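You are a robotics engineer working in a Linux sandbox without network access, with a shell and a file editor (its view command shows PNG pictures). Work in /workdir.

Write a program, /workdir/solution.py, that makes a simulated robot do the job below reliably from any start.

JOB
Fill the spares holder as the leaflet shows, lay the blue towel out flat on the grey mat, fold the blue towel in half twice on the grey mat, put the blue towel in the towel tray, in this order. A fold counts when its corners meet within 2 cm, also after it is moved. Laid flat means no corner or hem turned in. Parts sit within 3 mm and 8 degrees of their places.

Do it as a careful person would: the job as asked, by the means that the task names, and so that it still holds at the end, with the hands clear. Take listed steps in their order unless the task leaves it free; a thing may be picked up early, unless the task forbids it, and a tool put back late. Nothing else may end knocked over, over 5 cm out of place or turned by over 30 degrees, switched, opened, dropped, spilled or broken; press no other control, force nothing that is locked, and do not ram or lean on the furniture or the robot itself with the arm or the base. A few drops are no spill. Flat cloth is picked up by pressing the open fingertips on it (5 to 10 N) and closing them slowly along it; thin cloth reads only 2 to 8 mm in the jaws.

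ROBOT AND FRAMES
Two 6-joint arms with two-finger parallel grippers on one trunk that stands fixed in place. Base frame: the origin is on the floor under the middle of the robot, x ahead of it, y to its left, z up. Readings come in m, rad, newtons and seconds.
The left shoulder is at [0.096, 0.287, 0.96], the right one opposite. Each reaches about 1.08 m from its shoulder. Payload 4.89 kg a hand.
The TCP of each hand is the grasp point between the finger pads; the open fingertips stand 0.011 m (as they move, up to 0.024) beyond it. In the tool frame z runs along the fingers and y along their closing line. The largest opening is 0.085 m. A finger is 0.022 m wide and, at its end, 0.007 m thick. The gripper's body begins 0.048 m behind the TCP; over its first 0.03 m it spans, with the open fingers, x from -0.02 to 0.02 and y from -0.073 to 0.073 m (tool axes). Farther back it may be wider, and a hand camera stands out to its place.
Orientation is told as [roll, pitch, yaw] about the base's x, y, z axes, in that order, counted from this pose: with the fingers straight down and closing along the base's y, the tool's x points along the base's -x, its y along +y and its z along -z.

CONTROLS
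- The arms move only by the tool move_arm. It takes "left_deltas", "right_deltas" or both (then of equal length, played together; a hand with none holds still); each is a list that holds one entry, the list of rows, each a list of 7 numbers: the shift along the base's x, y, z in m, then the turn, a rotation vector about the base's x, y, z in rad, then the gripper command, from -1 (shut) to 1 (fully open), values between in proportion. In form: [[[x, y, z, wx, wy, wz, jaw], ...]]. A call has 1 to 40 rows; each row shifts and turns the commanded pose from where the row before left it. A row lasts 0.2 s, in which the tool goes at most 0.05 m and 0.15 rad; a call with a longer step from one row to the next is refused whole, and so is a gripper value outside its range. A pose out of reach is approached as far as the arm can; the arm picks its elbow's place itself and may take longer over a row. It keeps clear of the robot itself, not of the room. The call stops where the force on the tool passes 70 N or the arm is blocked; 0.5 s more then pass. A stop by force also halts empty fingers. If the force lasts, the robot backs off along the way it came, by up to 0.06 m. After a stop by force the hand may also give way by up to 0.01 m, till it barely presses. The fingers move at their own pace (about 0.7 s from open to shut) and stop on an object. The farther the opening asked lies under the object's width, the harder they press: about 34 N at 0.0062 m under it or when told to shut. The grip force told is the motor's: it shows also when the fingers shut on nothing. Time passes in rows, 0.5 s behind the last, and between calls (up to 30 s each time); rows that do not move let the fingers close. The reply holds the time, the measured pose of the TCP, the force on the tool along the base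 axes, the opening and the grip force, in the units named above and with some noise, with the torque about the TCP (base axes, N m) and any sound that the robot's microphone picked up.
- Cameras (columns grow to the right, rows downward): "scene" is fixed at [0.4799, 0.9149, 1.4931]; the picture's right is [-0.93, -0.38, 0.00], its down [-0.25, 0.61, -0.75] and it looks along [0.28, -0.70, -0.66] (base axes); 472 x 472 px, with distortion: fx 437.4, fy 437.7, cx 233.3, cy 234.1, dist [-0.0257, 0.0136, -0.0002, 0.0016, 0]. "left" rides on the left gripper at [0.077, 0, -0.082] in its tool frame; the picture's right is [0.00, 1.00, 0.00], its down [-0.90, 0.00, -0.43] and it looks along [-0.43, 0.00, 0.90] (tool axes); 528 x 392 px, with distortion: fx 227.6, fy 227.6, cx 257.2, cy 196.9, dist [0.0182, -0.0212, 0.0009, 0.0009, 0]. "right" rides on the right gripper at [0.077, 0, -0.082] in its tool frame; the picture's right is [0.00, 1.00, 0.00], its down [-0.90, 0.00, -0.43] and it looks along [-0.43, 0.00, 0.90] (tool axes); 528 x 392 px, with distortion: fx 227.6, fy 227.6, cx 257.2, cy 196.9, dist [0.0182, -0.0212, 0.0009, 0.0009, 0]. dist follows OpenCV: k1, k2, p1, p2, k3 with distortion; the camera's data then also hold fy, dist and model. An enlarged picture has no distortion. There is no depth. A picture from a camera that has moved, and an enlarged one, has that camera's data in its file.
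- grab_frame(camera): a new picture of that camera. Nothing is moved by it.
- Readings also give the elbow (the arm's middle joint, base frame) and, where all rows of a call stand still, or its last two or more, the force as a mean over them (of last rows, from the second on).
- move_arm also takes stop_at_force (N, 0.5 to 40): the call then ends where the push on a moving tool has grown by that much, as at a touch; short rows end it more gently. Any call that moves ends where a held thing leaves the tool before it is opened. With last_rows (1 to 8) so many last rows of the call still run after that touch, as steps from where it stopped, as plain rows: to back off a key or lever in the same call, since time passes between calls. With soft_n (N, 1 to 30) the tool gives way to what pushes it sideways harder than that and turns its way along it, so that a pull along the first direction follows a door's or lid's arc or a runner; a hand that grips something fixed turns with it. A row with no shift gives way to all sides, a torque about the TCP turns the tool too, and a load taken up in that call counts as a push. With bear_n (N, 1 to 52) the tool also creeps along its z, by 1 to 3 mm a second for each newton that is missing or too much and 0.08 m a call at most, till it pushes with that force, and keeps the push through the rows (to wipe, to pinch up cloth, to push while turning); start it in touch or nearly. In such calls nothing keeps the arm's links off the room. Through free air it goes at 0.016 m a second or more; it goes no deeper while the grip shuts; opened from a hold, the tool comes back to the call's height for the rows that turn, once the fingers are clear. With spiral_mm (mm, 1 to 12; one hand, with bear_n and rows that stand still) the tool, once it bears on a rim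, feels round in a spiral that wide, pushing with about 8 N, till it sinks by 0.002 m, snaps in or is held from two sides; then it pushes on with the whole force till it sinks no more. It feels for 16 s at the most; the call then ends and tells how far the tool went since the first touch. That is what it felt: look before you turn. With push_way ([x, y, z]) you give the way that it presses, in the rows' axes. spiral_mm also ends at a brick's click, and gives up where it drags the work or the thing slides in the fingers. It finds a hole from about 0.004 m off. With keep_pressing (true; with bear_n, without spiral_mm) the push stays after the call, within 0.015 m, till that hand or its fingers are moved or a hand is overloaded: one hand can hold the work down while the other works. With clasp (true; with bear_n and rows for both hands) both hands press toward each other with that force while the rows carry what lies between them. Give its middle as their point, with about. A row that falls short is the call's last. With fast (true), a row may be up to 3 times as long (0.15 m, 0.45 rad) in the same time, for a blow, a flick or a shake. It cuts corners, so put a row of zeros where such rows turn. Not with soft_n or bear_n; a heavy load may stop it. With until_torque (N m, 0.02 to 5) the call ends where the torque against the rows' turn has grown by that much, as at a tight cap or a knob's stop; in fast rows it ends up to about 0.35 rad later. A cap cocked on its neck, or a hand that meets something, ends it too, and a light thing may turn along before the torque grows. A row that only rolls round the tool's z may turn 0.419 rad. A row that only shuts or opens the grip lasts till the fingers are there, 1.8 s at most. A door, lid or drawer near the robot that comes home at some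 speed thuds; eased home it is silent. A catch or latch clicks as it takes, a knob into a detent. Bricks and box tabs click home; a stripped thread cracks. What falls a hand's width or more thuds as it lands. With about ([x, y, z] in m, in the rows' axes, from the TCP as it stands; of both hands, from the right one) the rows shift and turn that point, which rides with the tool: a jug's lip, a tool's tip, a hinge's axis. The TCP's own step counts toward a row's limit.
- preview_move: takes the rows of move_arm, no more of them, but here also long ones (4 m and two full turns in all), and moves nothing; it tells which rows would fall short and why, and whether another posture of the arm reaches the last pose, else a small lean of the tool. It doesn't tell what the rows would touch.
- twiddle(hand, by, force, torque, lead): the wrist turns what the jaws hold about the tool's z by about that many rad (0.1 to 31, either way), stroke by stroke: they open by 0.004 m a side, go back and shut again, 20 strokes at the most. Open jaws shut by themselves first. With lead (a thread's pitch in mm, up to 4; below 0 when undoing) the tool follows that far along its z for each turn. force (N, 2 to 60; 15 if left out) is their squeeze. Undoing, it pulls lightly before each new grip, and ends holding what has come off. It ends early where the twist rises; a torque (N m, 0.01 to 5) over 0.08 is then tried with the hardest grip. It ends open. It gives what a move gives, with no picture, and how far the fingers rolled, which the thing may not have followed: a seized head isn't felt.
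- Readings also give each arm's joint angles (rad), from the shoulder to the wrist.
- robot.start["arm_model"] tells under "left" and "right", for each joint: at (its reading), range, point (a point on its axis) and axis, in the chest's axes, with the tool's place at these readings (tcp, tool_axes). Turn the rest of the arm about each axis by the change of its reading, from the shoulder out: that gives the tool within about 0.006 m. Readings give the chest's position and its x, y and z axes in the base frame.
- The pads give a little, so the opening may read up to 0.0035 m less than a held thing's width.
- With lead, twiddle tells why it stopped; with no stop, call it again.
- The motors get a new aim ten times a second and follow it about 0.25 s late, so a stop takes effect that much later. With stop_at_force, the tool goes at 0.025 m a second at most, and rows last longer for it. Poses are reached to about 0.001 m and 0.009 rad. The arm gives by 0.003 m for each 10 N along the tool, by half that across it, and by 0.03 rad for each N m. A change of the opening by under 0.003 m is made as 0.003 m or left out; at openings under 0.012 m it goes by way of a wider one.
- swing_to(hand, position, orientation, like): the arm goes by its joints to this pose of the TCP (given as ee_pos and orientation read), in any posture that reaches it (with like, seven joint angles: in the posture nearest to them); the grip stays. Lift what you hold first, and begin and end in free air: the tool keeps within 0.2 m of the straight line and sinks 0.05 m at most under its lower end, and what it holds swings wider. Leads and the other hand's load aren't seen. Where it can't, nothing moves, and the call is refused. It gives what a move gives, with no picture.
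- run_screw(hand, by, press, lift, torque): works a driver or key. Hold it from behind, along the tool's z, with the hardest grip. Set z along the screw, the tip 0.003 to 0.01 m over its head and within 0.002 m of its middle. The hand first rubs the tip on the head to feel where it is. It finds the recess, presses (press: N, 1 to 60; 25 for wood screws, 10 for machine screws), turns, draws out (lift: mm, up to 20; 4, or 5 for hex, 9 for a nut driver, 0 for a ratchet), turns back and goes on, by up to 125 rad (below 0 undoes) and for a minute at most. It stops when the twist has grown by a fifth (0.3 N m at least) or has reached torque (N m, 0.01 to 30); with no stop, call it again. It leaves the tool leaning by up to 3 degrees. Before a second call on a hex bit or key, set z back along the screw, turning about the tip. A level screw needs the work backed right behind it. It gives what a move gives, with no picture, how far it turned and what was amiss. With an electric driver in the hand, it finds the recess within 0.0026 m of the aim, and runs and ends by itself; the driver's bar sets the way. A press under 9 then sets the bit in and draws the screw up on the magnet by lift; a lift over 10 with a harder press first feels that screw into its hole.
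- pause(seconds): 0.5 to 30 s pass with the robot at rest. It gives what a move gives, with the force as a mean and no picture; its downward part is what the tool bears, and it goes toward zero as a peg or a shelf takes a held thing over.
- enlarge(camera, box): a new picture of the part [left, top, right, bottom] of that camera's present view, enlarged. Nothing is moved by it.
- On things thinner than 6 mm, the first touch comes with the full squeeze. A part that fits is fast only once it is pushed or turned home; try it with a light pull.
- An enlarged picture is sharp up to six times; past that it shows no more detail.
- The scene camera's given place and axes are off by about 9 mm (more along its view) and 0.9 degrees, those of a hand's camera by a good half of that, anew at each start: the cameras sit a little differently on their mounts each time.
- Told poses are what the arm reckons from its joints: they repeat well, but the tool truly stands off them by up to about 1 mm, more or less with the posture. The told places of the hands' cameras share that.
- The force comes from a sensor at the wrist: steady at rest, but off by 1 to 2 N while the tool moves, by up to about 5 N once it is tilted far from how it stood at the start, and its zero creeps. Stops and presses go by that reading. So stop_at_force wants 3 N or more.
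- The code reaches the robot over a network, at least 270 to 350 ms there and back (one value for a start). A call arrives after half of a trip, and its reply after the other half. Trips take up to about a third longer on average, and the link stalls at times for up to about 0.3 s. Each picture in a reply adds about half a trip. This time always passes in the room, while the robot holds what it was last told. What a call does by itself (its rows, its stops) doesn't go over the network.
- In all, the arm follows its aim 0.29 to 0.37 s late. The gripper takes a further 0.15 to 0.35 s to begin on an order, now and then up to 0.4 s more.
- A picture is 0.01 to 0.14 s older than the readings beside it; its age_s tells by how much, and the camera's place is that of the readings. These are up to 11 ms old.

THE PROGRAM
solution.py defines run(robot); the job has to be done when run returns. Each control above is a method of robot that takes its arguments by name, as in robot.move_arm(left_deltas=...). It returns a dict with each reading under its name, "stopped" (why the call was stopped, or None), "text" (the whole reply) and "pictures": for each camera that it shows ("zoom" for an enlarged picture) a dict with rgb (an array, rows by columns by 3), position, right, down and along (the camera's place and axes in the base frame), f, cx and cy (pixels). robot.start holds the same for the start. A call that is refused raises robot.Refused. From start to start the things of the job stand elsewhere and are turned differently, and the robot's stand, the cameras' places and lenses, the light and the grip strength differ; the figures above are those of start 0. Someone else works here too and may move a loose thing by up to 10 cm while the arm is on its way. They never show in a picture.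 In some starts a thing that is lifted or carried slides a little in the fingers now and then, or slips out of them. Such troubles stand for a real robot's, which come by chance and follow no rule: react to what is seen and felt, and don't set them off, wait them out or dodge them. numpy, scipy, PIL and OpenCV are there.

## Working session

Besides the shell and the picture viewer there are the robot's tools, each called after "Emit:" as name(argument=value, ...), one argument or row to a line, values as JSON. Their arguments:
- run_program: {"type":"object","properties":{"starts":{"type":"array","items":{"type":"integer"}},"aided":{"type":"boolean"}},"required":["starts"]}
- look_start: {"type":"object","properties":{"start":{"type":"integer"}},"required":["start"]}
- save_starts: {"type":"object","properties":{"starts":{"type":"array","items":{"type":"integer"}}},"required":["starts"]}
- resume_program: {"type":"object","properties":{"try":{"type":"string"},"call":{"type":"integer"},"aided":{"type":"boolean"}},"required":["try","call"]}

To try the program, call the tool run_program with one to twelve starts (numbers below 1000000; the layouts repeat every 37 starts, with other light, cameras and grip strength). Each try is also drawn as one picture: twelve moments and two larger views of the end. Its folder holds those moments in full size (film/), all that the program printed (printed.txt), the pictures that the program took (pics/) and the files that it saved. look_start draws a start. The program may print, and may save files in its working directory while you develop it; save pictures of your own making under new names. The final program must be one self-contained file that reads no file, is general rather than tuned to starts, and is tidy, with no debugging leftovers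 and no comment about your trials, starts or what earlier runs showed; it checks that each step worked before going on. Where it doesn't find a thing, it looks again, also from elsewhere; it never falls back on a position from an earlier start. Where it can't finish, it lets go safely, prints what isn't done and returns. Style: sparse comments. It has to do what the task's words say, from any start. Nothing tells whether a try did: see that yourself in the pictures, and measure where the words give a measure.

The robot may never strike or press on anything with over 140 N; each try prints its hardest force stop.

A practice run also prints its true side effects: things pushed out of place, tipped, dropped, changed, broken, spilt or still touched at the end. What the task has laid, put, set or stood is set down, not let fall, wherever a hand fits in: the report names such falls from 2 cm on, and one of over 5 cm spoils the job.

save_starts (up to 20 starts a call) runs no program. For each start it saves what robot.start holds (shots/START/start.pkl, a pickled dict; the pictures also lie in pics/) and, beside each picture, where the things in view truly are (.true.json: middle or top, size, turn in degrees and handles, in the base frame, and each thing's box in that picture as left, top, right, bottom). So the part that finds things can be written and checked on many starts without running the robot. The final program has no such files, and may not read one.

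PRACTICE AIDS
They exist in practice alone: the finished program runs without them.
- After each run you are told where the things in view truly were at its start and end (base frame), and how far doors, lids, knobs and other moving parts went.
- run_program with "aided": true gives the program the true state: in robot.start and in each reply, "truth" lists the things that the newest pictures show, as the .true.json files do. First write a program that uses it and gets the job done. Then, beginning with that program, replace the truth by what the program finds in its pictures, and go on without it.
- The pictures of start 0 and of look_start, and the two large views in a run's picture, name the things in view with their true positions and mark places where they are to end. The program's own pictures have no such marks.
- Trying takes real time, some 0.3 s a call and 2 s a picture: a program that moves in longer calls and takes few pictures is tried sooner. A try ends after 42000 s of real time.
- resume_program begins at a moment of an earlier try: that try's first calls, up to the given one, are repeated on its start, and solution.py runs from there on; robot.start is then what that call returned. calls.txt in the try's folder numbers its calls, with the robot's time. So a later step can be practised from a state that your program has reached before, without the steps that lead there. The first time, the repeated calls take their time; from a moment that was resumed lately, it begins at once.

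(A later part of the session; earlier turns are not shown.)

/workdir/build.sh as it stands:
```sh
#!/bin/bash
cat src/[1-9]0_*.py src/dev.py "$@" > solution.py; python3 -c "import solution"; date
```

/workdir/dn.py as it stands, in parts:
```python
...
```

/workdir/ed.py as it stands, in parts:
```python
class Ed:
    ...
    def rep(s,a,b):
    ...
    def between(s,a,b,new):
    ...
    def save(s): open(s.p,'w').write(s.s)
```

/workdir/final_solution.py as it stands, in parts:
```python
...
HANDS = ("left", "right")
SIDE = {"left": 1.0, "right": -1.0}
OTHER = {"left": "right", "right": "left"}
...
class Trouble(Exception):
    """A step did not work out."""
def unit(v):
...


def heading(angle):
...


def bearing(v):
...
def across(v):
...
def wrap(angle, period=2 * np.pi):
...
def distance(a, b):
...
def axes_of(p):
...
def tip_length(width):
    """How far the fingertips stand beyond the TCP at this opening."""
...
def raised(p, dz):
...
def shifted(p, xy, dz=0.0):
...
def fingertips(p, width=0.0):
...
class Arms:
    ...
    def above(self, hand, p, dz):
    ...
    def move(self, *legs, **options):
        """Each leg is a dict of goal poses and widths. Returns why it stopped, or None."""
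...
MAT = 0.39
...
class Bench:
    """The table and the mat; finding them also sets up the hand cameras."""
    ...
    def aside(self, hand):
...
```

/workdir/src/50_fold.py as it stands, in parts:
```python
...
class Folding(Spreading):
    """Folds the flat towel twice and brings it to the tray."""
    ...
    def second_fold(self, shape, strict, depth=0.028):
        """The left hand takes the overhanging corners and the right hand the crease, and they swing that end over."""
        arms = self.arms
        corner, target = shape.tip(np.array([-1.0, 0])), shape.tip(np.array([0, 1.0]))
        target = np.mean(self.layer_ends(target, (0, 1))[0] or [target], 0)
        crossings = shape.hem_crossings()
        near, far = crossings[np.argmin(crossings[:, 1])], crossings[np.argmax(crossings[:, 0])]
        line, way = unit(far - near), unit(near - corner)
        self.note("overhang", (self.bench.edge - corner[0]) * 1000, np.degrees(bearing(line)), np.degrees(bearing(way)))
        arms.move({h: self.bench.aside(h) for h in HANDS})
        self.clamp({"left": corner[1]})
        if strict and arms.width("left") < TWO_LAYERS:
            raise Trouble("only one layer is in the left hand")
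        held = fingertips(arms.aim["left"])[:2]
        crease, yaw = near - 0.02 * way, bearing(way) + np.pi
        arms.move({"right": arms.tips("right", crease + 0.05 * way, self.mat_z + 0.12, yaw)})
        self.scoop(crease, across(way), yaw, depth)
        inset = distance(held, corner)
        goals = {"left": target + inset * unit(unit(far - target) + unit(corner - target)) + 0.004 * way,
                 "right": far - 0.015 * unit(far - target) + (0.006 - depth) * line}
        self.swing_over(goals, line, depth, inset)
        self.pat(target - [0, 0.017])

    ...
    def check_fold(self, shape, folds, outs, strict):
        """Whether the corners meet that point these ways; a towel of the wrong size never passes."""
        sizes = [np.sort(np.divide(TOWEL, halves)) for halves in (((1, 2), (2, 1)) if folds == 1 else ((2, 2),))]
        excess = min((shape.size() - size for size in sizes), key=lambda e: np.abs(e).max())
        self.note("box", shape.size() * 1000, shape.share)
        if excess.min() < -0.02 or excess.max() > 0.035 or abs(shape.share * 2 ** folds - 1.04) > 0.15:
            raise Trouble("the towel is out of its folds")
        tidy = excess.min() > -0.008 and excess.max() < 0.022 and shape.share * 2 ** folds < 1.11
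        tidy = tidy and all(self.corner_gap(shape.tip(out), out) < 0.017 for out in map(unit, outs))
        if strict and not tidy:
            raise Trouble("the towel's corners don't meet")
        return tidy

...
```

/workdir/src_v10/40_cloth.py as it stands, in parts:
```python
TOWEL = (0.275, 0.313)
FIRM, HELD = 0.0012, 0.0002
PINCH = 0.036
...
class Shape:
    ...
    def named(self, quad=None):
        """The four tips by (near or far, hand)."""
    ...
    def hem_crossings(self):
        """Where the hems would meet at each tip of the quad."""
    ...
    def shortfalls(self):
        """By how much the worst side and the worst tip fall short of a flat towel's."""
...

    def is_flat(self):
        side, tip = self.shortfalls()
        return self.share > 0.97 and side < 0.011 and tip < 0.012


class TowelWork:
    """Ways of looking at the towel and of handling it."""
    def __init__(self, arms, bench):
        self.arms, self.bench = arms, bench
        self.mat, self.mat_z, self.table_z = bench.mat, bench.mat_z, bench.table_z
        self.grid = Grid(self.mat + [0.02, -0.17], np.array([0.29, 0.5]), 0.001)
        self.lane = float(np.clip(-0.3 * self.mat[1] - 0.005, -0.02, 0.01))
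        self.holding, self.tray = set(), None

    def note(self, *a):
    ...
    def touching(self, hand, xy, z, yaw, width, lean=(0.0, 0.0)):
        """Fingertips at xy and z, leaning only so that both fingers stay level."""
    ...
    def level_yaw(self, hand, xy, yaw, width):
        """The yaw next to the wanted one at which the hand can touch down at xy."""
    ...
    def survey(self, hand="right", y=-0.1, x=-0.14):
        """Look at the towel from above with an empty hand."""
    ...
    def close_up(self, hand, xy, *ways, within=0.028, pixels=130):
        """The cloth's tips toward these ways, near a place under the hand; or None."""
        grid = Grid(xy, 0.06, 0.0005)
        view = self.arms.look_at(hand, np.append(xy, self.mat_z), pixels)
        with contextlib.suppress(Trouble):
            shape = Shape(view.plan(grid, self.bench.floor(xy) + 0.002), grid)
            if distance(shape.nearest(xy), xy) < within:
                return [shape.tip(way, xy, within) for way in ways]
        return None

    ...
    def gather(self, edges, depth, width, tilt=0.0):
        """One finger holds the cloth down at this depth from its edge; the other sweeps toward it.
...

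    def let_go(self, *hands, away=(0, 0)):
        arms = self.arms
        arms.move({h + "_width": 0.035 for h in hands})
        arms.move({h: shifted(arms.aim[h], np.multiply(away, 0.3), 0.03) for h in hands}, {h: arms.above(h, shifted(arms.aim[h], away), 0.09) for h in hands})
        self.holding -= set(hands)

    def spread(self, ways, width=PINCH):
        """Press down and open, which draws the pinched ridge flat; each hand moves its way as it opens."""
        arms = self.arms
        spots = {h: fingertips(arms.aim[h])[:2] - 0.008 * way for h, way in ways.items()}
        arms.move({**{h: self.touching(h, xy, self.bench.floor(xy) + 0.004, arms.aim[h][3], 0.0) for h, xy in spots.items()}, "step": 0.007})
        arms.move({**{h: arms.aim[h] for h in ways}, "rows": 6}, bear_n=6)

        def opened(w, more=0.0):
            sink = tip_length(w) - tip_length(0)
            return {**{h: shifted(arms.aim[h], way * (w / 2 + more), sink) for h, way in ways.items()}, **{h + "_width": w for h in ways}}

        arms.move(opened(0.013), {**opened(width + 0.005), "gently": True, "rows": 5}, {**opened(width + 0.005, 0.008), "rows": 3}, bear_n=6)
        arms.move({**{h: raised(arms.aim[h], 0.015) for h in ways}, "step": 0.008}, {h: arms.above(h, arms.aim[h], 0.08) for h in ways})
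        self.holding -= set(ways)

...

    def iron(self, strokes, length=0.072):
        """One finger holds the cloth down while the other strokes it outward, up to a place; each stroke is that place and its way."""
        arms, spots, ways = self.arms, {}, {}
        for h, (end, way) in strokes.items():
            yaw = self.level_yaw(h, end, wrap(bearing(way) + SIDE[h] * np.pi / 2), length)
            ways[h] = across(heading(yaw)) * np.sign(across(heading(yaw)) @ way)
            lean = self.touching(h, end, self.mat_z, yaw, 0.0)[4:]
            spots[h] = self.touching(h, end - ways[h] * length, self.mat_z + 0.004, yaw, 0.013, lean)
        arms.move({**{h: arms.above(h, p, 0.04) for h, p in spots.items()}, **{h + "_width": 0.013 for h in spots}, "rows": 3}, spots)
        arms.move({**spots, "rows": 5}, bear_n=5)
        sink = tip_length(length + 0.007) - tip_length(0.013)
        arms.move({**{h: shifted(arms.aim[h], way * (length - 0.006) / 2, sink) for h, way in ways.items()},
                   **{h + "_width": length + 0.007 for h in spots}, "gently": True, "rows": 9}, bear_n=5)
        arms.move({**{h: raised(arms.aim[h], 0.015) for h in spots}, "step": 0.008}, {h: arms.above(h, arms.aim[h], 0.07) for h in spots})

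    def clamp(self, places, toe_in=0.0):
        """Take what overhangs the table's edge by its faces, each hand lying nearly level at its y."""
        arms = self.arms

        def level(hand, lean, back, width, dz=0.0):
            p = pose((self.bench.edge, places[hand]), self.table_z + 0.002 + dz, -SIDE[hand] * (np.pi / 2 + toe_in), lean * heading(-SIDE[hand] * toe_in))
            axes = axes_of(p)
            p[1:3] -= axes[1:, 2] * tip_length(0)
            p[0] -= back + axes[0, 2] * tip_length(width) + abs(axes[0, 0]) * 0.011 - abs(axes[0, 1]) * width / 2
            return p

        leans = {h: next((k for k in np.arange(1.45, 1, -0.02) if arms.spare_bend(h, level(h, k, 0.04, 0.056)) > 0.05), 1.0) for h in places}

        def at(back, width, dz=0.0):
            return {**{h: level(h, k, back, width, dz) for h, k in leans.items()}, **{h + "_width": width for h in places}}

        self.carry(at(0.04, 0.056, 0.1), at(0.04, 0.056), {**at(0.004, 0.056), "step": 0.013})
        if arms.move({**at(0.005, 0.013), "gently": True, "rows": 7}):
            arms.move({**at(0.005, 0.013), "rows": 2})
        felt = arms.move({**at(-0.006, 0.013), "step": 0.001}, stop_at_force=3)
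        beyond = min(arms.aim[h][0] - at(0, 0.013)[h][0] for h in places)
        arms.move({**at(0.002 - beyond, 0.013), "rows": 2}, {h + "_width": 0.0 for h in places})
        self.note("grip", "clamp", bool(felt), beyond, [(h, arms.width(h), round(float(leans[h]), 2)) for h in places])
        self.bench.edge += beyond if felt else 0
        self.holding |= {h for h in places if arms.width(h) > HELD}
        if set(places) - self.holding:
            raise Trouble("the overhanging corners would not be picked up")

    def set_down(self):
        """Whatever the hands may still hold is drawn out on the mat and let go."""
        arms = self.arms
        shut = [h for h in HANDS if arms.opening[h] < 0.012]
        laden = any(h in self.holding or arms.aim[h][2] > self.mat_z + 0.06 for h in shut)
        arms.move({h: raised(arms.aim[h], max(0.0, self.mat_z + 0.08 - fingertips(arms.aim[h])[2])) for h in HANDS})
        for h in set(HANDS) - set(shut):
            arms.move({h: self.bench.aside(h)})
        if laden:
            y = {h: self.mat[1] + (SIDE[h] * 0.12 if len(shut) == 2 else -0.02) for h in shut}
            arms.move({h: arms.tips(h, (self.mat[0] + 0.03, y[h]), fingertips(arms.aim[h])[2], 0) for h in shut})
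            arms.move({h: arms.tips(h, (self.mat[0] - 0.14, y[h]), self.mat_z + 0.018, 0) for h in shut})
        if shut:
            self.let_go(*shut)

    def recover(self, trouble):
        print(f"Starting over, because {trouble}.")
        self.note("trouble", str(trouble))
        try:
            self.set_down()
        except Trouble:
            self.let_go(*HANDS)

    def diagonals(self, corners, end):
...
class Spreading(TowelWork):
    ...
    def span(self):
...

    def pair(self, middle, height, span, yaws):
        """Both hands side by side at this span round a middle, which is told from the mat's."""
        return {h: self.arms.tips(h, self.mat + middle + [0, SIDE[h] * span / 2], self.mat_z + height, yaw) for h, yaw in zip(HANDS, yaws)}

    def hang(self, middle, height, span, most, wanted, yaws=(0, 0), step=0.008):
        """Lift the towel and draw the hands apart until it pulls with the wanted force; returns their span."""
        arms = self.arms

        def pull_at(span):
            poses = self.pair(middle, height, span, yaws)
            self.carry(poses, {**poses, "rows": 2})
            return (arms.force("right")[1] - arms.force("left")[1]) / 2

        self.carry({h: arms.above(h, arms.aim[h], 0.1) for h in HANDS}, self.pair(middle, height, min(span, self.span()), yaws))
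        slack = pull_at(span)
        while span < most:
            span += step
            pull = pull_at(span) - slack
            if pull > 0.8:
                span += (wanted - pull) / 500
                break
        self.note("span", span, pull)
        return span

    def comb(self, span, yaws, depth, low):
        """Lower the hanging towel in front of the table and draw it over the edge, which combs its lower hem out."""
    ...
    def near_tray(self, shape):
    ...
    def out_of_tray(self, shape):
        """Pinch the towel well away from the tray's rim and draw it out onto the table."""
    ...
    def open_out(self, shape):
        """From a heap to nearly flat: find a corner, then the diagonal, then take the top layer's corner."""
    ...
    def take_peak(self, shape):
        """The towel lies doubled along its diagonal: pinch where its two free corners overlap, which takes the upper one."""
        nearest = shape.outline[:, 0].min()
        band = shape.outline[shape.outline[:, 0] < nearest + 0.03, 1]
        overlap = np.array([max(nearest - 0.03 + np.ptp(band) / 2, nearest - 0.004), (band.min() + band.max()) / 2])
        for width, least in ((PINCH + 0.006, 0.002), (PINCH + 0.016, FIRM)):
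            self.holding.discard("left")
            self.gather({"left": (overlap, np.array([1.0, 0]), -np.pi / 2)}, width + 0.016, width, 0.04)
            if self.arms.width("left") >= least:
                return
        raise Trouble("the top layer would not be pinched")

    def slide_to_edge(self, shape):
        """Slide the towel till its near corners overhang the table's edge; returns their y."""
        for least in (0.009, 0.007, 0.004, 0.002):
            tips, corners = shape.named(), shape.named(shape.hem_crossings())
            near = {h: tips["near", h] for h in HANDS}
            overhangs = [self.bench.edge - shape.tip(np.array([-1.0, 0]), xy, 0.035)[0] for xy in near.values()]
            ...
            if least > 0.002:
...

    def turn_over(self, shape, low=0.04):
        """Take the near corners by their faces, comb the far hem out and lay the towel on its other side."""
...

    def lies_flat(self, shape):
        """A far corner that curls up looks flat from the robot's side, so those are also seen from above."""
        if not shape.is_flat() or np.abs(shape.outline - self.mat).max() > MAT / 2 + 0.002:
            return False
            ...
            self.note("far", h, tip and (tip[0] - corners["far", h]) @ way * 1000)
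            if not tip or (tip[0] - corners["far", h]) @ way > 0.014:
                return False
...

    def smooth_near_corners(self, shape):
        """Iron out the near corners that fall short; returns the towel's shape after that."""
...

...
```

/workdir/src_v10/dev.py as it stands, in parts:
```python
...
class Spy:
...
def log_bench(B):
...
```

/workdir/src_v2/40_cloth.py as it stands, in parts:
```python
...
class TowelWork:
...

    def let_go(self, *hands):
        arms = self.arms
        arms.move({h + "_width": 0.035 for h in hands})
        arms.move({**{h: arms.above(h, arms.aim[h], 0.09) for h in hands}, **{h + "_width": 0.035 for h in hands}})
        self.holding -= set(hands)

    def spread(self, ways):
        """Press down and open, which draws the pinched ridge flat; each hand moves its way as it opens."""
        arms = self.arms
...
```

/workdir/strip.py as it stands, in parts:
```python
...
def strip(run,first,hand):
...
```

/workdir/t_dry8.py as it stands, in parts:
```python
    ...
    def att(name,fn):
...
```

```bash
cd /workdir; for r in 035_start44 035_start39 035_start48 034_start41; do echo $r; grep -A3 "^# turned" runs/$r/log.txt | grep "^# survey" | cut -c10-150; grep "^# far" runs/$r/log.txt | tr '\n' ' '; done; python3 dn.py 6 0.65 035_44:$(grep -A3 "^# turned" runs/035_start44/log.txt | grep "^# survey" | awk '{print $3}' | paste -sd,) 035_39:$(grep -A3 "^# turned" runs/035_start39/log.txt | grep "^# survey" | awk '{print $3}' | tail -4| paste -sd,) 035_48:$(grep -A3 "^# turned" runs/035_start48/log.txt | grep "^# survey" | awk '{print $3}' | paste -sd,)
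```

```text
035_start44
633 share 0.983 truth 0.97 | 10/5 z1 | -3/6 z1 | 2/1 z5 | 24/20 z1 [315 273 304 280] skew 12 mid [-41  -9] 
658 share 0.986 truth 0.96 | 10/39 z10 | 2/2 z6 | 25/27 z18 | 5/2 z1 [311 268 314 279] skew -6 mid [-40  -4] 
683 share 0.998 truth 0.99 | 6/4 z3 | 1/3 z1 | 2/1 z5 | 23/19 z1 [316 278 312 278] skew 5 mid [-46 -12] 
707 share 0.994 truth 0.98 | 11/39 z10 | 2/1 z1 | 24/27 z19 | 3/2 z2 [312 273 316 278] skew 2 mid [-33   8] 
035_start39
206 share 0.910 truth 0.89 | -5/13 z19 | 2/1 z1 | 5/5 z1 | 4/50 z3 [275 297 276 275] skew 14 mid [-17  -1] 
232 share 1.011 truth 0.98 | 2/13 z15 | 5/8 z12 | 3/1 z1 | 15/28 z26 [277 315 276 316] skew -3 mid [-9 16] 
567 share 0.930 truth 0.9 | 15/29 z13 | -0/4 z4 | 2/1 z9 | 2/29 z4 [279 327 271 265] skew 51 mid [-16  -6] 
592 share 0.915 truth 0.91 | 2/26 z7 | 3/3 z1 | 6/5 z1 | 2/16 z11 [276 289 271 282] skew -4 mid [-18  12] 
612 share 1.002 truth 0.98 | 8/21 z13 | 4/5 z3 | 2/3 z1 | 19/40 z9 [272 318 275 306] skew 14 mid [-23   5] 
637 share 0.917 truth 0.92 | 1/22 z8 | 5/4 z1 | 5/4 z1 | 2/22 z8 [276 286 273 286] skew -1 mid [-27  26] 
035_start48
210 share 1.011 truth 1.0 | 13/12 z5 | 3/3 z1 | 6/5 z1 | 3/3 z1 [278 319 276 315] skew 7 mid [-30  -6] 
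230 share 1.012 truth 1.0 | -2/6 z15 | 6/7 z11 | 2/2 z1 | -4/7 z16 [277 316 274 314] skew -4 mid [-28 -13] FLAT
248 share 1.017 truth 1.0 | 8/5 z4 | 2/1 z1 | 4/3 z1 | 2/2 z1 [279 318 276 314] skew 5 mid [-23  -1] FLAT
# far 250 left 7.1 # far 251 right 0.0634 034_start41
226 share 0.997 truth 1.0 | 5/4 z4 | 3/1 z1 | 27/32 z28 | 3/3 z5 [317 277 308 278] skew 9 mid [-36   4] 
251 share 1.012 truth 1.0 | 1/4 z3 | 2/0 z1 | 3/2 z1 | 4/1 z1 [315 275 315 278] skew -3 mid [-51  -5] FLAT
```

View /workdir/view/a.png

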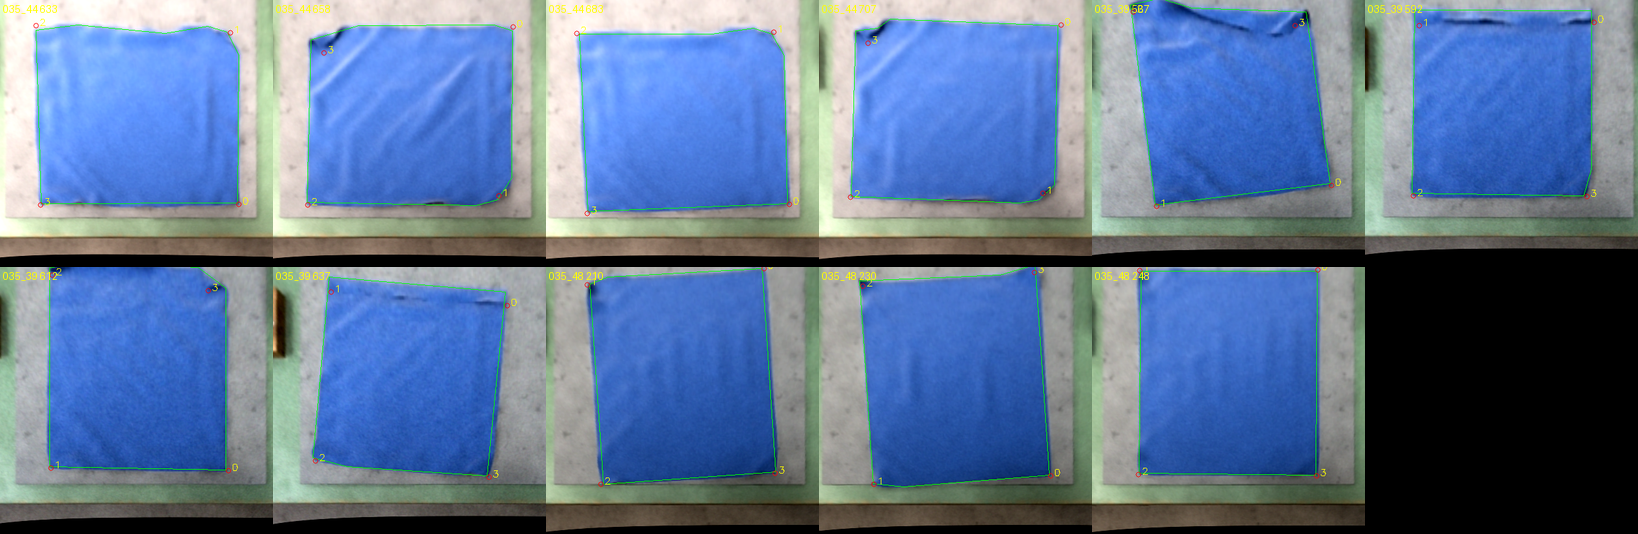

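```bash
cd /workdir; for r in 031 032 033 034 035; do python3 res.py $r; done > /tmp/all.txt; python3 - <<'E'
import re
T=open('/tmp/all.txt').read()
for k in ('tr','f2','f1'):
    R=[(int(m[3]),int(m[0]),m[1],m[2],m[4]) for m in re.findall(k+r'@\d+ (?:\d+,)?(\d+) (\d+)x(\d+)/(\d+) ?((?:\([\d,]*\) ?)*)',T)]
    R.sort(); n=len(R)
    print(k,n,'; '.join(f"{s} {a}x{b}{g.strip()}={t}{'!'*(t>20)}" for s,t,a,b,g in R if t>16 or s>R[int(n*.72)][0] or any(int(x)>13 for x in re.findall(r'\d+',g))))
E
```

```text
tr 60 254 141x164(1,4)=17; 256 147x161(4,14)=14; 256 138x168(2,2)=19; 259 147x161(3,5)=25!; 260 145x163(1,2)=20; 260 148x161(2,8)=23!; 260 144x166(7,5)=24!; 261 146x167(2,2)=19; 261 143x164(21,1)=22!; 261 147x161(11,12)=116!; 263 141x180=12; 264 142x174(12,12)=12; 264 151x159(11,12)=18; 265 141x172(1,2)=12; 265 148x165(7,2)=19; 265 142x169(1,1)=21!; 265 148x164(3,2)=33!; 266 140x179=20; 267 147x171(17,16)=17; 267 149x166(20,1)=21!; 268 145x173(4,2)=20; 270 142x174(2,2)=25!; 272 141x174(7,2)=22!; 274 143x173(23,20)=22!; 279 148x175=21!; 289 157x172=43!
f2 61 250 138x168(15,7)=16; 250 143x166(12,9)=17; 250 141x163(3,6)=19; 252 138x161(6,2)=17; 253 140x164(9,15)=16; 253 141x163(3,13)=17; 255 144x162(2,15)=114!; 257 141x166(6,12)=22!; 257 141x169(6,10)=27!; 258 143x167(16,20)=20; 259 144x164(4,14)=25!; 260 140x168(3,3)=9; 260 146x161(5,11)=14; 260 141x166(15,6)=21!; 260 146x168(3,2)=21!; 260 145x162(2,9)=22!; 261 144x164(9,5)=9; 261 145x163(9,8)=13; 261 151x168(12,10)=13; 261 144x164(12,14)=14; 262 141x168(2,1)=18; 262 140x166(16,7)=23!; 264 145x163(1,7)=15; 265 143x166(6,7)=12; 267 145x168(12,11)=15; 269 152x170(31,27)=44!; 271 149x167(7,8)=20
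f1 65 511 140x332(11,14) (3,7)=25!; 514 142x325(1,1) (3,2)=19; 515 142x324(2,3) (3,1)=17; 515 141x324(1,4) (6,1)=23!; 516 160x294(1,3) (1,1)=22!; 517 143x325(4,2) (15,3)=12; 518 158x294(20,15)=17; 518 158x296=17; 518 162x283(7,5) (2,1)=17; 519 159x296(18,13)=17; 519 164x295(26,21)=25!; 520 162x289(23,19)=8; 520 162x286(1,7) (7,1)=17; 520 140x333(3,5) (20,20)=19; 521 142x325(3,6) (2,7)=19; 522 161x285(3,2) (2,7)=6; 522 143x328(2,2) (9,8)=7; 522 162x286(2,8) (3,2)=7; 522 160x286(2,3) (2,3)=8; 522 162x286(1,1) (3,1)=8; 522 161x286(3,5) (7,8)=9; 522 162x286(13,1) (5,10)=11; 523 163x284(2,2) (5,1)=6; 523 162x286(3,2) (3,4)=9; 524 162x288(5,4) (3,1)=4; 524 161x286(2,7) (1,1)=14; 524 142x333(1,12) (35,10)=23!; 525 163x285(3,3) (9,1)=9; 526 163x286(3,1) (2,2)=9; 526 163x286(5,10) (10,1)=11; 526 160x299=18; 528 164x289(2,1) (6,4)=9Traceback (most recent call last):
  File "/workdir/res.py", line 25, in <module>
    v=re.findall(r'[\d.]+',l)[1:]; o.append('%.0fx%.0f/%.0f'%(float(v[0]),float(v[1]),float(v[2])*1000))
                                                                                            ~^^^
IndexError: list index out of range
```

```bash
cd /workdir; grep -o "^== [0-9]*\|f1@[0-9]* [0-9,]* 14[0-9]x3.*" /tmp/all.txt | grep -B1 "^f1" | grep -v "^--" | cut -c1-140 | paste - - | cut -c1-170; python3 t_f1.py 032 | grep -i "" | head -40 | cut -c1-150
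```

```text
== 8	f1@332 6,19 140x333/520 (3,5) (20,20) | f2@362 20 143x167/258 (16,20) | tr@378 19 148x165/265 (7,2) END L365 .92 .97 T F.0 
== 9	f1@241 4,23 141x324/515 (1,4) (6,1) | f2@271 14 146x161/260 (5,11) | tr@287 15 149x157/255 (1,2) END L357 .74 .70 .70 T F99 
== 10	f1@407 13,23 142x333/524 (1,12) (35,10) <415 corners don't meet> L309 L352 L321 L325 L323 L335 .83 i .87 .78 .78 T .94 F97 T F99 
f1@707 8,13 141x328/518 (2,11) (1,1) | f2@737 14 144x164/261 (12,14) | tr@753 12 148x160/258 (5,6) END	== 11
f1@645 14,25 140x332/511 (11,14) (3,7) | f2@675 114 144x162/255 (2,15) | tr@691 116 147x161/261 (11,12) END	== 12
f1@294 5,6 143x327/518 (5,3) (1,1) | f2@324 9 144x164/261 (9,5) | tr@340 9 146x158/255 (2,1) END L355 .99 1.00 T F.0 	== 13
f1@715 6,11 141x325/511 (1,3) (3,1) | f2@745 16 144x162/258 (1,8) | tr@761 11 147x162/258 (2,12) END	== 15
f1@463 13,19 142x325/514 (1,1) (3,2) | f2@493 21 146x168/260 (3,2) | tr@509 23 148x161/260 (2,8) END	== 22
f1@364 9,12 142x330/515 (2,2) (2,1) | f2@394 25 144x164/259 (4,14) | tr@410 33 148x164/265 (3,2) END L296 L304 L310 L328 .73 L339 L285 L326 	f1@764 7,9 144x325/518 (6,4) 
== 23	f1@477 2,17 142x324/515 (2,3) (3,1) | f2@507 10 144x159/253 (3,3) | tr@523 12 149x158/252 (1,8) END
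== 24	f1@716 10,19 142x325/521 (3,6) (2,7) | f2@746 15 142x173/258 (11,13) | tr@762 14 147x161/256 (4,14) END
== 36	f1@382 5,12 143x325/517 (4,2) (15,3) | f2@416 22 145x162/260 (2,9) | tr@432 25 147x161/259 (3,5)
== 41	f1@265 5,7 143x328/522 (2,2) (9,8) | f2@299 13 145x163/261 (9,8) | tr@315 7 149x163/262 (2,4)
032_8   L317/316 2130 pinch l  -0/16 r  -1/10 ['0.0023', '0.0023'] Fx [-1.1, -0.3] Fz [5.6, 6.5] | far-near: left way -11 line -11  right way   6 line
032_8   L275/277 2310 pinch l   1/15 r   1/10 ['0.0027', '0.0023'] Fx [-1.6, -1.0] Fz [7.4, 5.4] | far-near: left way   3 line  -6  right way  16 line
032_8   L315/315 1203 pinch l   1/13 r   1/12 ['0.0027', '0.0027'] Fx [-2.8, 1.2] Fz [6.0, 7.1] | far-near: left way  -1 line   4  right way   1 line 
032_9   L276/273 2310 pinch l  -1/15 r  -3/11 ['0.0025', '0.0025'] Fx [0.7, -0.1] Fz [6.9, 5.7] | far-near: left way  -2 line   1  right way   1 line 
032_9   L316/315 1203 pinch l   1/ 9 r  -1/11 ['0.0025', '0.0027'] Fx [-2.0, 1.8] Fz [5.6, 6.0] | far-near: left way   4 line  12  right way   3 line 
032_10  L316/314 2130 pinch l   2/13 r  -1/14 ['0.0027', '0.002'] Fx [1.6, 1.4] Fz [7.0, 7.4] | far-near: left way   2 line   2  right way   4 line  -
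032_10  L275/273 0132 pinch l   1/13 r   2/10 ['0.002', '0.0023'] Fx [2.2, 0.2] Fz [7.2, 5.1] | far-near: left way   4 line  -8  right way   8 line -2
032_10  L277/273 0132 pinch l   3/12 r  -2/13 ['0.0027', '0.002'] Fx [1.2, 0.5] Fz [6.4, 6.1] | far-near: left way   1 line  -4  right way  -1 line -1
032_11  L314/318 2130 pinch l   1/14 r  -2/13 ['0.0025', '0.0025'] Fx [-1.9, -0.1] Fz [6.4, 6.1] | far-near: left way   3 line  -1  right way  -2 line
032_11  L266/270 2310 pinch l  -2/13 r   1/ 8 ['0.0027', '0.0027'] Fx [-0.2, 1.3] Fz [5.7, 6.9] | far-near: left way  -5 line  -9  right way   5 line 
032_12  L276/279 1023 pinch l   2/15 r   0/14 ['0.0024', '0.0029'] Fx [-0.5, 0.2] Fz [4.7, 6.8] | far-near: left way   2 line   5  right way   1 line 
032_12  L314/316 2130 pinch l   1/13 r  -2/11 ['0.0029', '0.0029'] Fx [-1.3, -2.1] Fz [5.4, 6.3] | far-near: left way  -1 line   2  right way   1 line
032_13  L318/317 2130 pinch l  -2/13 r  -4/14 ['0.0027', '0.0024'] Fx [0.2, 0.0] Fz [5.0, 7.3] | far-near: left way   4 line   3  right way   1 line  
032_13  L273/276 0132 pinch l  -1/15 r  -3/14 ['0.0027', '0.0027'] Fx [-1.4, -0.3] Fz [6.5, 5.7] | far-near: left way   2 line  -5  right way   1 line
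032_14  L313/318 2130 pinch l  -0/14 r  -2/13 ['0.0024', '0.0029'] Fx [1.5, -0.5] Fz [5.7, 5.8] | far-near: left way   1 line   1  right way  -3 line 
032_14  L315/311 2130 pinch l  -1/14 r  -3/13 ['0.0024', '0.0029'] Fx [-1.2, -3.4] Fz [6.6, 6.1] | far-near: left way  -2 line  -1  right way  -1 line
032_15  L316/317 2130 pinch l   2/14 r   1/15 ['0.0028', '0.0028'] Fx [-1.4, -1.2] Fz [6.2, 5.2] | far-near: left way   1 line   1  right way   1 line
032_15  L274/266 3201 pinch l  -1/ 9 r   6/ 8 ['0.0028', '0.0028'] Fx [-1.9, 0.7] Fz [7.5, 5.6] | far-near: left way  -4 line   9  right way  14 line 
032_19  L315/314 2130 pinch l  -2/15 r  -2/13 ['0.0024', '0.0021'] Fx [2.5, 0.6] Fz [6.2, 6.8] | far-near: left way   0 line   0  right way   4 line  
032_22  L316/318 2130 pinch l  -1/15 r  -0/12 ['0.0029', '0.0029'] Fx [-1.2, -0.9] Fz [6.8, 5.9] | far-near: left way -13 line -13  right way   1 line
032_22  L272/274 2310 pinch l   3/18 r  -0/13 ['0.0029', '0.0029'] Fx [1.1, -0.4] Fz [6.8, 5.2] | far-near: left way  12 line   1  right way  -5 line 
032_22  L277/274 3201 pinch l  -1/12 r  -2/13 ['0.0024', '0.0024'] Fx [-2.7, 2.0] Fz [6.7, 5.7] | far-near: left way   4 line   8  right way   6 line 
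032_23  L317/316 2130 pinch l   1/13 r   0/12 ['0.0024', '0.0024'] Fx [-0.2, -1.7] Fz [6.1, 7.2] | far-near: left way -11 line -13  right way   1 line
032_23  L313/312 0312 pinch l  -0/14 r  -2/ 9 ['0.0024', '0.0024'] Fx [0.7, -1.4] Fz [4.9, 6.6] | far-near: left way   5 line   4  right way  -0 line 
032_23  L272/277 1023 pinch l  -3/13 r   1/14 ['0.002', '0.0028'] Fx [-1.8, -0.8] Fz [6.9, 6.6] | far-near: left way  -5 line   8  right way   1 line 
032_24  L309/317 2130 pinch l  -4/13 r  -1/12 ['0.0021', '0.0021'] Fx [0.4, -2.1] Fz [5.7, 7.5] | far-near: left way  -1 line   5  right way   2 line 
032_24  L318/314 1203 pinch l  -1/14 r  -2/14 ['0.0023', '0.0021'] Fx [0.3, 1.1] Fz [6.0, 5.6] | far-near: left way   4 line   0  right way   6 line  
032_24  L271/278 0132 pinch l  -0/12 r  -1/10 ['0.0023', '0.0021'] Fx [2.7, 1.6] Fz [6.7, 5.8] | far-near: left way   2 line  -4  right way  -8 line -
```

```bash
cd /workdir; python3 - <<'E'
from ed import Ed
e=Ed('src/40_cloth.py')
e.rep('''    def is_flat(self):
        side, tip = self.shortfalls()
        return self.share > 0.97 and side < 0.011 and tip < 0.012
''','''    def is_flat(self, slack=0.0):
        side, tip = self.shortfalls()
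        return self.share > 0.97 and side < 0.011 + slack / 2 and tip < 0.012 + slack
''')
e.between('    def let_go(self','    def spread(self','''    def let_go(self, *hands):
        arms = self.arms
        arms.move({h + "_width": 0.035 for h in hands})
        back = {h: arms.aim[h] - np.append(0.03 * axes_of(arms.aim[h])[:, 2], [0, 0, 0]) for h in hands}
        arms.move(back, {h: arms.above(h, p, 0.06) for h, p in back.items()})
        self.holding -= set(hands)

''')
e.between('    def set_down(self','    def recover(self','''    def set_down(self):
        """Whatever the hands may still hold aloft is drawn out on the mat; then they let go."""
        arms = self.arms
        shut = {h: fingertips(arms.aim[h]) for h in HANDS if arms.opening[h] < 0.012}
        for h in set(HANDS) - set(shut):
            arms.move({h: arms.above(h, arms.aim[h], 0.07)}, {h: self.bench.aside(h)})
        if any(tips[2] > self.mat_z + 0.05 for tips in shut.values()):
            shift = self.mat + [0.03, -0.02] - np.mean(list(shut.values()), 0)[:2]
            high = {h: max(tips[2], self.mat_z + 0.08) for h, tips in shut.items()}
            arms.move({h: arms.tips(h, tips[:2], high[h]) for h, tips in shut.items()},
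                      {h: arms.tips(h, tips[:2] + shift, high[h]) for h, tips in shut.items()},
                      {h: arms.tips(h, tips[:2] + shift - [0.15, 0], self.mat_z + 0.018) for h, tips in shut.items()})
        if shut:
            self.let_go(*shut)

''')
e.between('    def pair(self','    def hang(self','''    def pair(self, middle, height, span, yaws):
        """Both hands side by side at this span round a middle, which is told from the mat's."""
        lean = np.clip(4 * (0.18 - span), 0, 0.3)
        return {h: self.arms.tips(h, self.mat + middle + [0, SIDE[h] * span / 2], self.mat_z + height, yaw, np.array([0, -SIDE[h] * lean]))
                for h, yaw in zip(HANDS, yaws)}

''')
e.rep('''        for width, least in ((PINCH + 0.006, 0.002), (PINCH + 0.016, FIRM)):
            self.holding.discard("left")
            self.gather({"left": (overlap, np.array([1.0, 0]), -np.pi / 2)}, width + 0.016, width, 0.04)
            if self.arms.width("left") >= least:
                return
        raise Trouble("the top layer would not be pinched")
''','''        self.pinch_behind(overlap)
        if self.openings > 1 and self.arms.width("left") > 0.00265:
            self.note("doubled")
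            self.spread({"left": np.array([-1.0, 0])})
            self.pinch_behind(overlap + [0.034, 0])

    def pinch_behind(self, edge):
        for width, least in ((PINCH + 0.006, 0.002), (PINCH + 0.016, FIRM)):
            self.holding.discard("left")
            self.gather({"left": (edge, np.array([1.0, 0]), -np.pi / 2)}, width + 0.016, width, 0.04)
            if self.arms.width("left") >= least:
                return
        raise Trouble("the top layer would not be pinched")
''')
e.rep('self.holding, self.tray = set(), None','self.holding, self.tray, self.openings = set(), None, 0')
e.rep('''        arms = self.arms
        tips = [tip for tip, _ in shape.corners()''','''        arms = self.arms
        self.openings += 1
        tips = [tip for tip, _ in shape.corners()''')
e.rep('def lies_flat(self, shape):','def lies_flat(self, shape, slack):').rep('if not shape.is_flat() or','if not shape.is_flat(slack) or').rep('@ way > 0.014:','@ way > 0.014 + slack:')
e.between('    def smooth_near_corners',None,'''    def smooth_corners(self, shape, end):
        """Iron out the corners at this end that fall short; returns the towel's shape after that."""
        tips, corners = shape.named(), shape.named(shape.hem_crossings())
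        depth = TOWEL[int(distance(corners["near", "left"], corners["near", "right"]) < np.mean(TOWEL))]
        for h in HANDS:
            corners["far", h] = corners["near", h] + depth * unit(corners["far", h] - corners["near", h])
        strokes = {h: (corners[end, h], -way) for h, way in self.diagonals(corners, end).items()
                   if (tips[end, h] - corners[end, h]) @ way > 0.008 and np.abs(corners[end, h] - self.mat).max() < MAT / 2 + 0.015}
        if not strokes:
            return shape
        self.iron(strokes)
        self.note("ironed", end, list(strokes))
        return self.survey()

    def lay_flat(self):
        """Returns the towel's shape once it lies flat on the mat."""
        turns = 0
        for _ in range(18):
            try:
                shape, slack = self.survey(), np.clip(0.002 * (turns - 2), 0, 0.006)
                if turns and self.lies_flat(shape, slack):
                    return shape
                corners = shape.named(shape.hem_crossings())
                hem = corners["near", "left"] - corners["near", "right"]
                if self.near_tray(shape):
                    self.out_of_tray(shape)
                elif shape.share < (0.6 if turns < 3 else 0.88) or turns > 7 or np.linalg.norm(hem) < 0.19 or abs(hem[0]) > 0.6 * hem[1]:
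                    turns = 0
                    self.open_out(shape)
                else:
                    smoothed = self.smooth_corners(shape, "near")
                    if turns > 1 and shape.share > 0.88:
                        smoothed = self.smooth_corners(smoothed, "far")
                    if turns and smoothed is not shape and self.lies_flat(smoothed, slack):
                        return smoothed
                    turns += 1
                    self.turn_over(smoothed)
                    self.note("turned")
            except Trouble as trouble:
                self.recover(trouble)
        return None
''')
e.rep('for least in (0.009, 0.007, 0.004, 0.002):','for least in (0.009, 0.007, 0.006, 0.002):')
e.save()
Ed('src/50_fold.py').rep('excess.max() < 0.022 and shape.share * 2 ** folds < 1.11','excess.max() < 0.025 and shape.share * 2 ** folds < 1.074').save()
E
cat t_dry8.py; cat exp/e28.py; cat mock.py | head -60
```

```text
from t_dry import *
for mat in ((0.871,-0.1),(0.871,0.1),(0.871,0),(0.821,0.0),(0.821,-0.1),(0.821,0.1)):
    A,B=setup(mat); S=Spreading(A,B); F=Folding(A,B); print(mat)
    A.robot.thing=lambda n:{'own_corners':[[0,0,0]]*4,'lies_open':1,'top_z':0,'top':[0,0,0]}
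    low=[1,None]; bend=[9]; rows0=A.rows
    def rows(legs):
        a0=dict(A.aim); r=rows0(legs)
        for leg in legs:
            for h in HANDS:
                if h in leg:
                    for f in np.linspace(0,1,6):
                        p=a0[h]+f*(leg[h]-a0[h]); bend[0]=min(bend[0],A.spare_bend(h,p))
                        b=A.balls(h,p,A.opening[h]); b=np.r_[b[:-6],b[-2:]]
                        gap=np.hypot(np.maximum(B.edge-b[:,0],0),np.maximum(b[:,2]-.744,0))-b[:,3]
                        if gap.min()<low[0]: low[:]=gap.min(),(h,int(np.argmin(gap)))
                    a0[h]=leg[h]
        return r
    A.rows=rows
    def att(name,fn):
        low[0]=1; bend[0]=9
        try: fn()
        except Trouble as e: print(name,L,W,'TROUBLE',e)
        if low[0]<0.02: print(name,'low',low)
        if bend[0]<0.03: print(name,'bend',bend)
    for L,W in (TOWEL,TOWEL[::-1]):
        poly[0]=[(0.06,0.0),(-0.15,0.0),(-0.2,-0.42),(-0.02,-0.2)]; tp=S.take_peak
        def peak(sh): poly[0]=[(0.07,0.18),(-0.1,-0.06),(0.07,-0.22)]; tp(S.survey('left',.05))
        S.take_peak=peak; att('open_out',lambda:S.open_out(S.survey())); S.set_down(); S.take_peak=tp
        poly[0]=rect(-.175,L-.175,-W/2-.01,W/2-.01); c=S.survey().named()
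        att('iron',lambda:S.iron({h: (c["near", h], -way) for h, way in S.diagonals(c, "near").items()}))
        d0=S.drag
        def drag(s): d0(s); poly[0]=rect(-.242,L-.242,-W/2+S.lane,W/2+S.lane)
        S.drag=drag; att('turn',lambda:S.turn_over(S.survey())); S.drag=d0
        poly[0]=rect(-.175,L-.175,-W/2-.01,W/2-.01)
        att("flat",lambda:print(F.lies_flat(F.survey()),end=" "))
        att('fold1',lambda:F.first_fold(F.survey()))
        w=heading(ASLANT); l=across(w); H=L/2
        N=np.array([-.245,-.707*(W-H)/2-.015]); poly[0]=[N,N+w*H,N+w*H+l*W,N+l*W]
        att('chk1',lambda:F.check_fold(F.survey(x=-.22),1,((0,1),(-1,0)),1)); att('fold2',lambda:F.second_fold(F.survey(x=-.22),0)); F.set_down()
        N=N+l*W/2; poly[0]=[N,N+w*H,N+w*H+l*W/2,N+l*W/2]; att('chk2',lambda:F.check_fold(F.survey(y=0),2,((0,1),),1)); att('tray',lambda:(F.find_tray(),F.to_tray(F.survey(y=0)))); poly[0]=rect(.07,.23,-.415,-.275); att('chk3',lambda:F.check_fold(F.survey(x=-.02,y=-.33),2,((-1,1),),1)); F.tray=np.array(mat)+[.15,-.345]; att("out",lambda:F.out_of_tray(F.survey())); att("withdraw",A.withdraw)
_run, _init, _stow = run, Bench.__init__, Folding.fold_and_stow
def _logged(self, arms): _init(self, arms); log_bench(self)
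def _twice(self):
    for k in range(2):
        undone = _stow(self, 2); self.note('cycle', undone)
    return undone
Bench.__init__, Folding.fold_and_stow = _logged, _twice
def run(robot): _run(Spy(robot))
"""Kinematic stand-in for the robot with replayed pictures: catches coding errors only."""
import pickle,glob,numpy as np,sys,os
from scipy.spatial.transform import Rotation
class Mock:
    class Refused(Exception): pass
    def __init__(s,start,pics):
        s.start=pickle.load(open(f'/workdir/shots/{start}/start.pkl','rb')); s.r={k:v for k,v in s.start.items() if k!='pictures'}; s.pics=pics; s.hold=None
    def reply(s,**k): return dict(s.r,stopped=None,text='',pictures={},**k)
    def move_arm(s,**kw):
        for h in('left','right'):
            if h+'_deltas' in kw:
                rows=np.array(kw[h+'_deltas'][0]); assert 1<=len(rows)<=40 and np.linalg.norm(rows[:,:3],axis=1).max()<=0.05 and np.linalg.norm(rows[:,3:6],axis=1).max()<=0.15,rows
                R=Rotation.from_euler('xyz',s.r[h+'_orientation'])
                for r in rows: R=Rotation.from_rotvec(r[3:6])*R
                s.r[h+'_orientation']=R.as_euler('xyz').tolist(); s.r[h+'_ee_pos']=(s.r[h+'_ee_pos']+rows[:,:3].sum(0)-[0,0,0.016*('spiral_mm' in kw)]).tolist()
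                s.r[h+'_gripper_width']=max((rows[-1,6]+1)/2*0.085,s.hold() if s.hold else 0.002)
        s.r['t']+=1
        return s.reply()
    def pause(s,**k): return s.reply()
    def grab_frame(s,camera,box=None):
        r=s.reply(); p=s.pics(s,camera,box); r['pictures']={camera if box is None else 'zoom':p}; r['truth']=p.get('truth'); return r
    def enlarge(s,camera,box):
        assert 0<=box[0]<box[2]<=528 and 0<=box[1]<box[3]<=392,box
        return s.grab_frame(camera,box)
```

```bash
cd /workdir; python3 - <<'E'
from ed import Ed
Ed('src/40_cloth.py').rep('for least in (0.009, 0.007, 0.006, 0.002):','for least in (0.013, 0.007, 0.006, 0.002):').save()
e=Ed('t_dry8.py')
e.rep('F.lies_flat(F.survey())','F.lies_flat(F.survey(),0)')
e.rep('''        d0=S.drag
''','''        att('ironfar',lambda:S.iron({h: (c["far", h]+[.02,0], -way) for h, way in S.diagonals(c, "far").items()})); S.survey()
        for sp in (.12,.15,.17):
            def small():
                yaws=(-np.pi/4,-3*np.pi/4)
                A.move({'right':A.tips('right',B.mat+[.06,-.18],B.mat_z+.02,0),'right_width':0.0})
                S.pinch_behind(B.mat+[.06-.058-sp*.6,-.18+sp*.8])
                S.comb(S.hang((-0.1, S.lane), 0.35, np.clip(S.span() - 0.012, 0.18, 0.22), 0.19, 1.0, yaws), yaws, 0.27, 0.012)
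            att(f'small{sp}',small); att('down',S.set_down); S.survey()
        d0=S.drag
''')
e.save()
E
mkdir -p /tmp/m; ./build.sh exp/e28.py; timeout 560 python3 t_dry8.py 2>&1 | cut -c1-150 | tail -60
```

```text
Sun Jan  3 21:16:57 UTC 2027
(0.871, -0.1)
True ironfar 0.313 0.275 TROUBLE the hands would get in each other's way
True (0.871, 0.1)
small0.12 0.275 0.313 TROUBLE the hands would get in each other's way
True ironfar 0.313 0.275 TROUBLE the hands would get in each other's way
small0.12 0.313 0.275 TROUBLE the hands would get in each other's way
True (0.871, 0)
True True (0.821, 0.0)
ironfar 0.275 0.313 TROUBLE the hands would get in each other's way
small0.12 0.275 0.313 TROUBLE the hands would get in each other's way
True ironfar 0.313 0.275 TROUBLE the hands would get in each other's way
small0.12 0.313 0.275 TROUBLE the hands would get in each other's way
True (0.821, -0.1)
True ironfar 0.313 0.275 TROUBLE the hands would get in each other's way
True (0.821, 0.1)
small0.12 0.275 0.313 TROUBLE the hands would get in each other's way
True ironfar 0.313 0.275 TROUBLE the hands would get in each other's way
small0.12 0.313 0.275 TROUBLE the hands would get in each other's way
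True 
```

```bash
cd /workdir; python3 - <<'E'
from ed import Ed
e=Ed('src/40_cloth.py')
e.between('    def iron(self','    def clamp(self','''    def iron(self, hand, end, way, length=0.072):
        """One finger holds the cloth down while the other strokes it this way, up to the given end."""
        arms, width = self.arms, hand + "_width"
        yaw = self.level_yaw(hand, end, wrap(bearing(way) + SIDE[hand] * np.pi / 2), length)
        way = across(heading(yaw)) * np.sign(across(heading(yaw)) @ way)
        spot = self.touching(hand, end - way * length, self.mat_z + 0.004, yaw, 0.013, self.touching(hand, end, self.mat_z, yaw, 0.0)[4:])
        arms.move({OTHER[hand]: self.bench.aside(OTHER[hand])}, {hand: arms.above(hand, spot, 0.04), width: 0.013, "rows": 3}, {hand: spot})
        arms.move({hand: spot, "rows": 5}, bear_n=5)
        sink = tip_length(length + 0.007) - tip_length(0.013)
        arms.move({hand: shifted(arms.aim[hand], way * (length - 0.006) / 2, sink), width: length + 0.007, "gently": True, "rows": 9}, bear_n=5)
        arms.move({hand: raised(arms.aim[hand], 0.015), "step": 0.008}, {hand: arms.above(hand, arms.aim[hand], 0.07)})

''')
e.between('        strokes = {h: (corners[end, h], -way)','    def lay_flat','''        ways = {h: -way for h, way in self.diagonals(corners, end).items()
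                if (tips[end, h] - corners[end, h]) @ way > 0.008 and np.abs(corners[end, h] - self.mat).max() < MAT / 2 + 0.015}
        for h, way in ways.items():
            self.iron(h, corners[end, h], way)
            self.note("ironed", end, h)
        return self.survey() if ways else shape

''')
e.save()
e=Ed('t_dry8.py')
e.rep('''S.iron({h: (c["near", h], -way) for h, way in S.diagonals(c, "near").items()})''','''[S.iron(h,c["near", h], -way) for h, way in S.diagonals(c, "near").items()]''')
e.rep('''S.iron({h: (c["far", h]+[.02,0], -way) for h, way in S.diagonals(c, "far").items()})''','''[S.iron(h,c["far", h]+[.05,0], -way) for h, way in S.diagonals(c, "far").items()]''')
e.rep('(.12,.15,.17)','(.135,)')
e.save()
E
grep -n "ironed\|doubled" res.py; ./build.sh exp/e28.py; timeout 560 python3 t_dry8.py 2>&1 | cut -c1-150 | tail -60; cat res.py
```

```text
20:        elif k=='ironed': o.append('i')
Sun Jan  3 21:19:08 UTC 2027
(0.871, -0.1)
True ironfar 0.313 0.275 TROUBLE the left hand can't reach the towel
True (0.871, 0.1)
True ironfar 0.313 0.275 TROUBLE the right hand can't reach the towel
True (0.871, 0)
True True (0.821, 0.0)
small0.135 0.275 0.313 TROUBLE the hands would get in each other's way
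True small0.135 0.313 0.275 TROUBLE the hands would get in each other's way
True (0.821, -0.1)
True True (0.821, 0.1)
small0.135 0.275 0.313 TROUBLE the hands would get in each other's way
True small0.135 0.313 0.275 TROUBLE the hands would get in each other's way
True 
"""res.py RUN [starts] -> compact story per start"""
import sys,glob,re
ds=sorted(glob.glob(f'runs/{sys.argv[1]}_start*'),key=lambda d:int(d.split('start')[1]))
for d in ds:
    s=d.split('start')[1]
    if sys.argv[2:] and s not in sys.argv[2:]: continue
    o=[];wall=0
    for l in open(d+'/log.txt'):
        w=l.split()
        if w[0]!='#':
            if 'wall' in w: wall=w[w.index('wall')+1]
            if 'STOP' in l and ('70 N' in l or 'blocked' in l): o.append(f'FORCE@{w[0]}')
            continue
        k=w[1]
        if k=='survey':
            if 'FLAT' in l: o.append('F'+w[6][-2:])
            elif float(w[4])>.68: o.append(w[4][:4].replace('0.','.'))
        elif k=='length': o.append('L%.0f'%(float(w[3])*1000))
        elif k=='turned': o.append('T')
        elif k=='ironed': o.append('i')
        elif k=='trouble': o.append('<%s %s>'%(w[2],' '.join(w[-3:])))
        elif k=='result':
            g=eval(re.search(r'gaps (\[.*?\])',l).group(1)); o.append({'fold1':f'\n   f1@{w[3]} {g[0]},{g[1]}','fold2':f'| f2@{w[3]} {g[-1]}','tray':f'| tr@{w[3]} {g[-1]}'}[w[2]])
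        elif k=='box':
            v=re.findall(r'[\d.]+',l)[1:]; o.append('%.0fx%.0f/%.0f'%(float(v[0]),float(v[1]),float(v[2])*1000))
        elif k=='gap': o.append('('+','.join(re.findall(r'\d+',l.split('[')[1].split(']')[0]))+')')
        elif k=='cycle': o.append('END' if '[]' in l else 'END-UNDONE')
    print(f'== {s} ({wall}s):',' '.join(o))
```

```bash
cd /workdir; python3 - <<'E'
from ed import Ed
Ed('src/40_cloth.py').rep('''            self.iron(h, corners[end, h], way)
            self.note("ironed", end, h)''','''            with contextlib.suppress(Trouble):
                self.iron(h, corners[end, h], way)
            self.note("ironed", end, h)''').save()
Ed('res.py').rep("o.append('i')","o.append('i'+w[3][0]+w[-1][0])\n        elif k=='doubled': o.append('DBL')").rep('>.68:','>.55 or l.split()[2]==after:').rep("elif k=='turned'","elif k=='apart': o.append('a%.0f'%(float(w[3])*1000)); after=1\n        elif k=='turned'").rep("l.split()[2]==after: o.append(w[4][:4].replace('0.','.'))","after: o.append(w[4][:4].replace('0.','.'))\n            after=0").rep('>.55','>.7').rep('o=[];wall=0','o=[];wall=after=0').save()
E
cat > exp/e34.py <<'E'
_run, _init, _stow, _survey = run, Bench.__init__, Folding.fold_and_stow, TowelWork.survey
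class Late(Exception): pass
def _logged(self, arms): _init(self, arms); log_bench(self)
def _often(self):
    for k in range(3):
        undone = _stow(self, 2); self.note('cycle', undone)
        if time.time() - self.arms.robot.t0 > 3000: break
    return undone
def _timed(self, *a, **k):
    shape = _survey(self, *a, **k)
    if time.time() - self.arms.robot.t0 > 4800: raise Late()
    return shape
Bench.__init__, Folding.fold_and_stow, TowelWork.survey = _logged, _often, _timed
def run(robot):
    with contextlib.suppress(Late): _run(Spy(robot))
E
./build.sh exp/e34.py; python3 res.py 035 49
```

```text
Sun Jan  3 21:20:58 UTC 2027
== 49 (2595s): L338 a156 .36 L351 a179 .70 L357 a185 .35 L364 a194 .90 i[[ .95 .96 T F99 
   f1@375 10,16 160x287/513 (1,1) (1,2) | f2@411 19 141x163/250 (3,6) | tr@429 25 142x174/270 (2,2)
```

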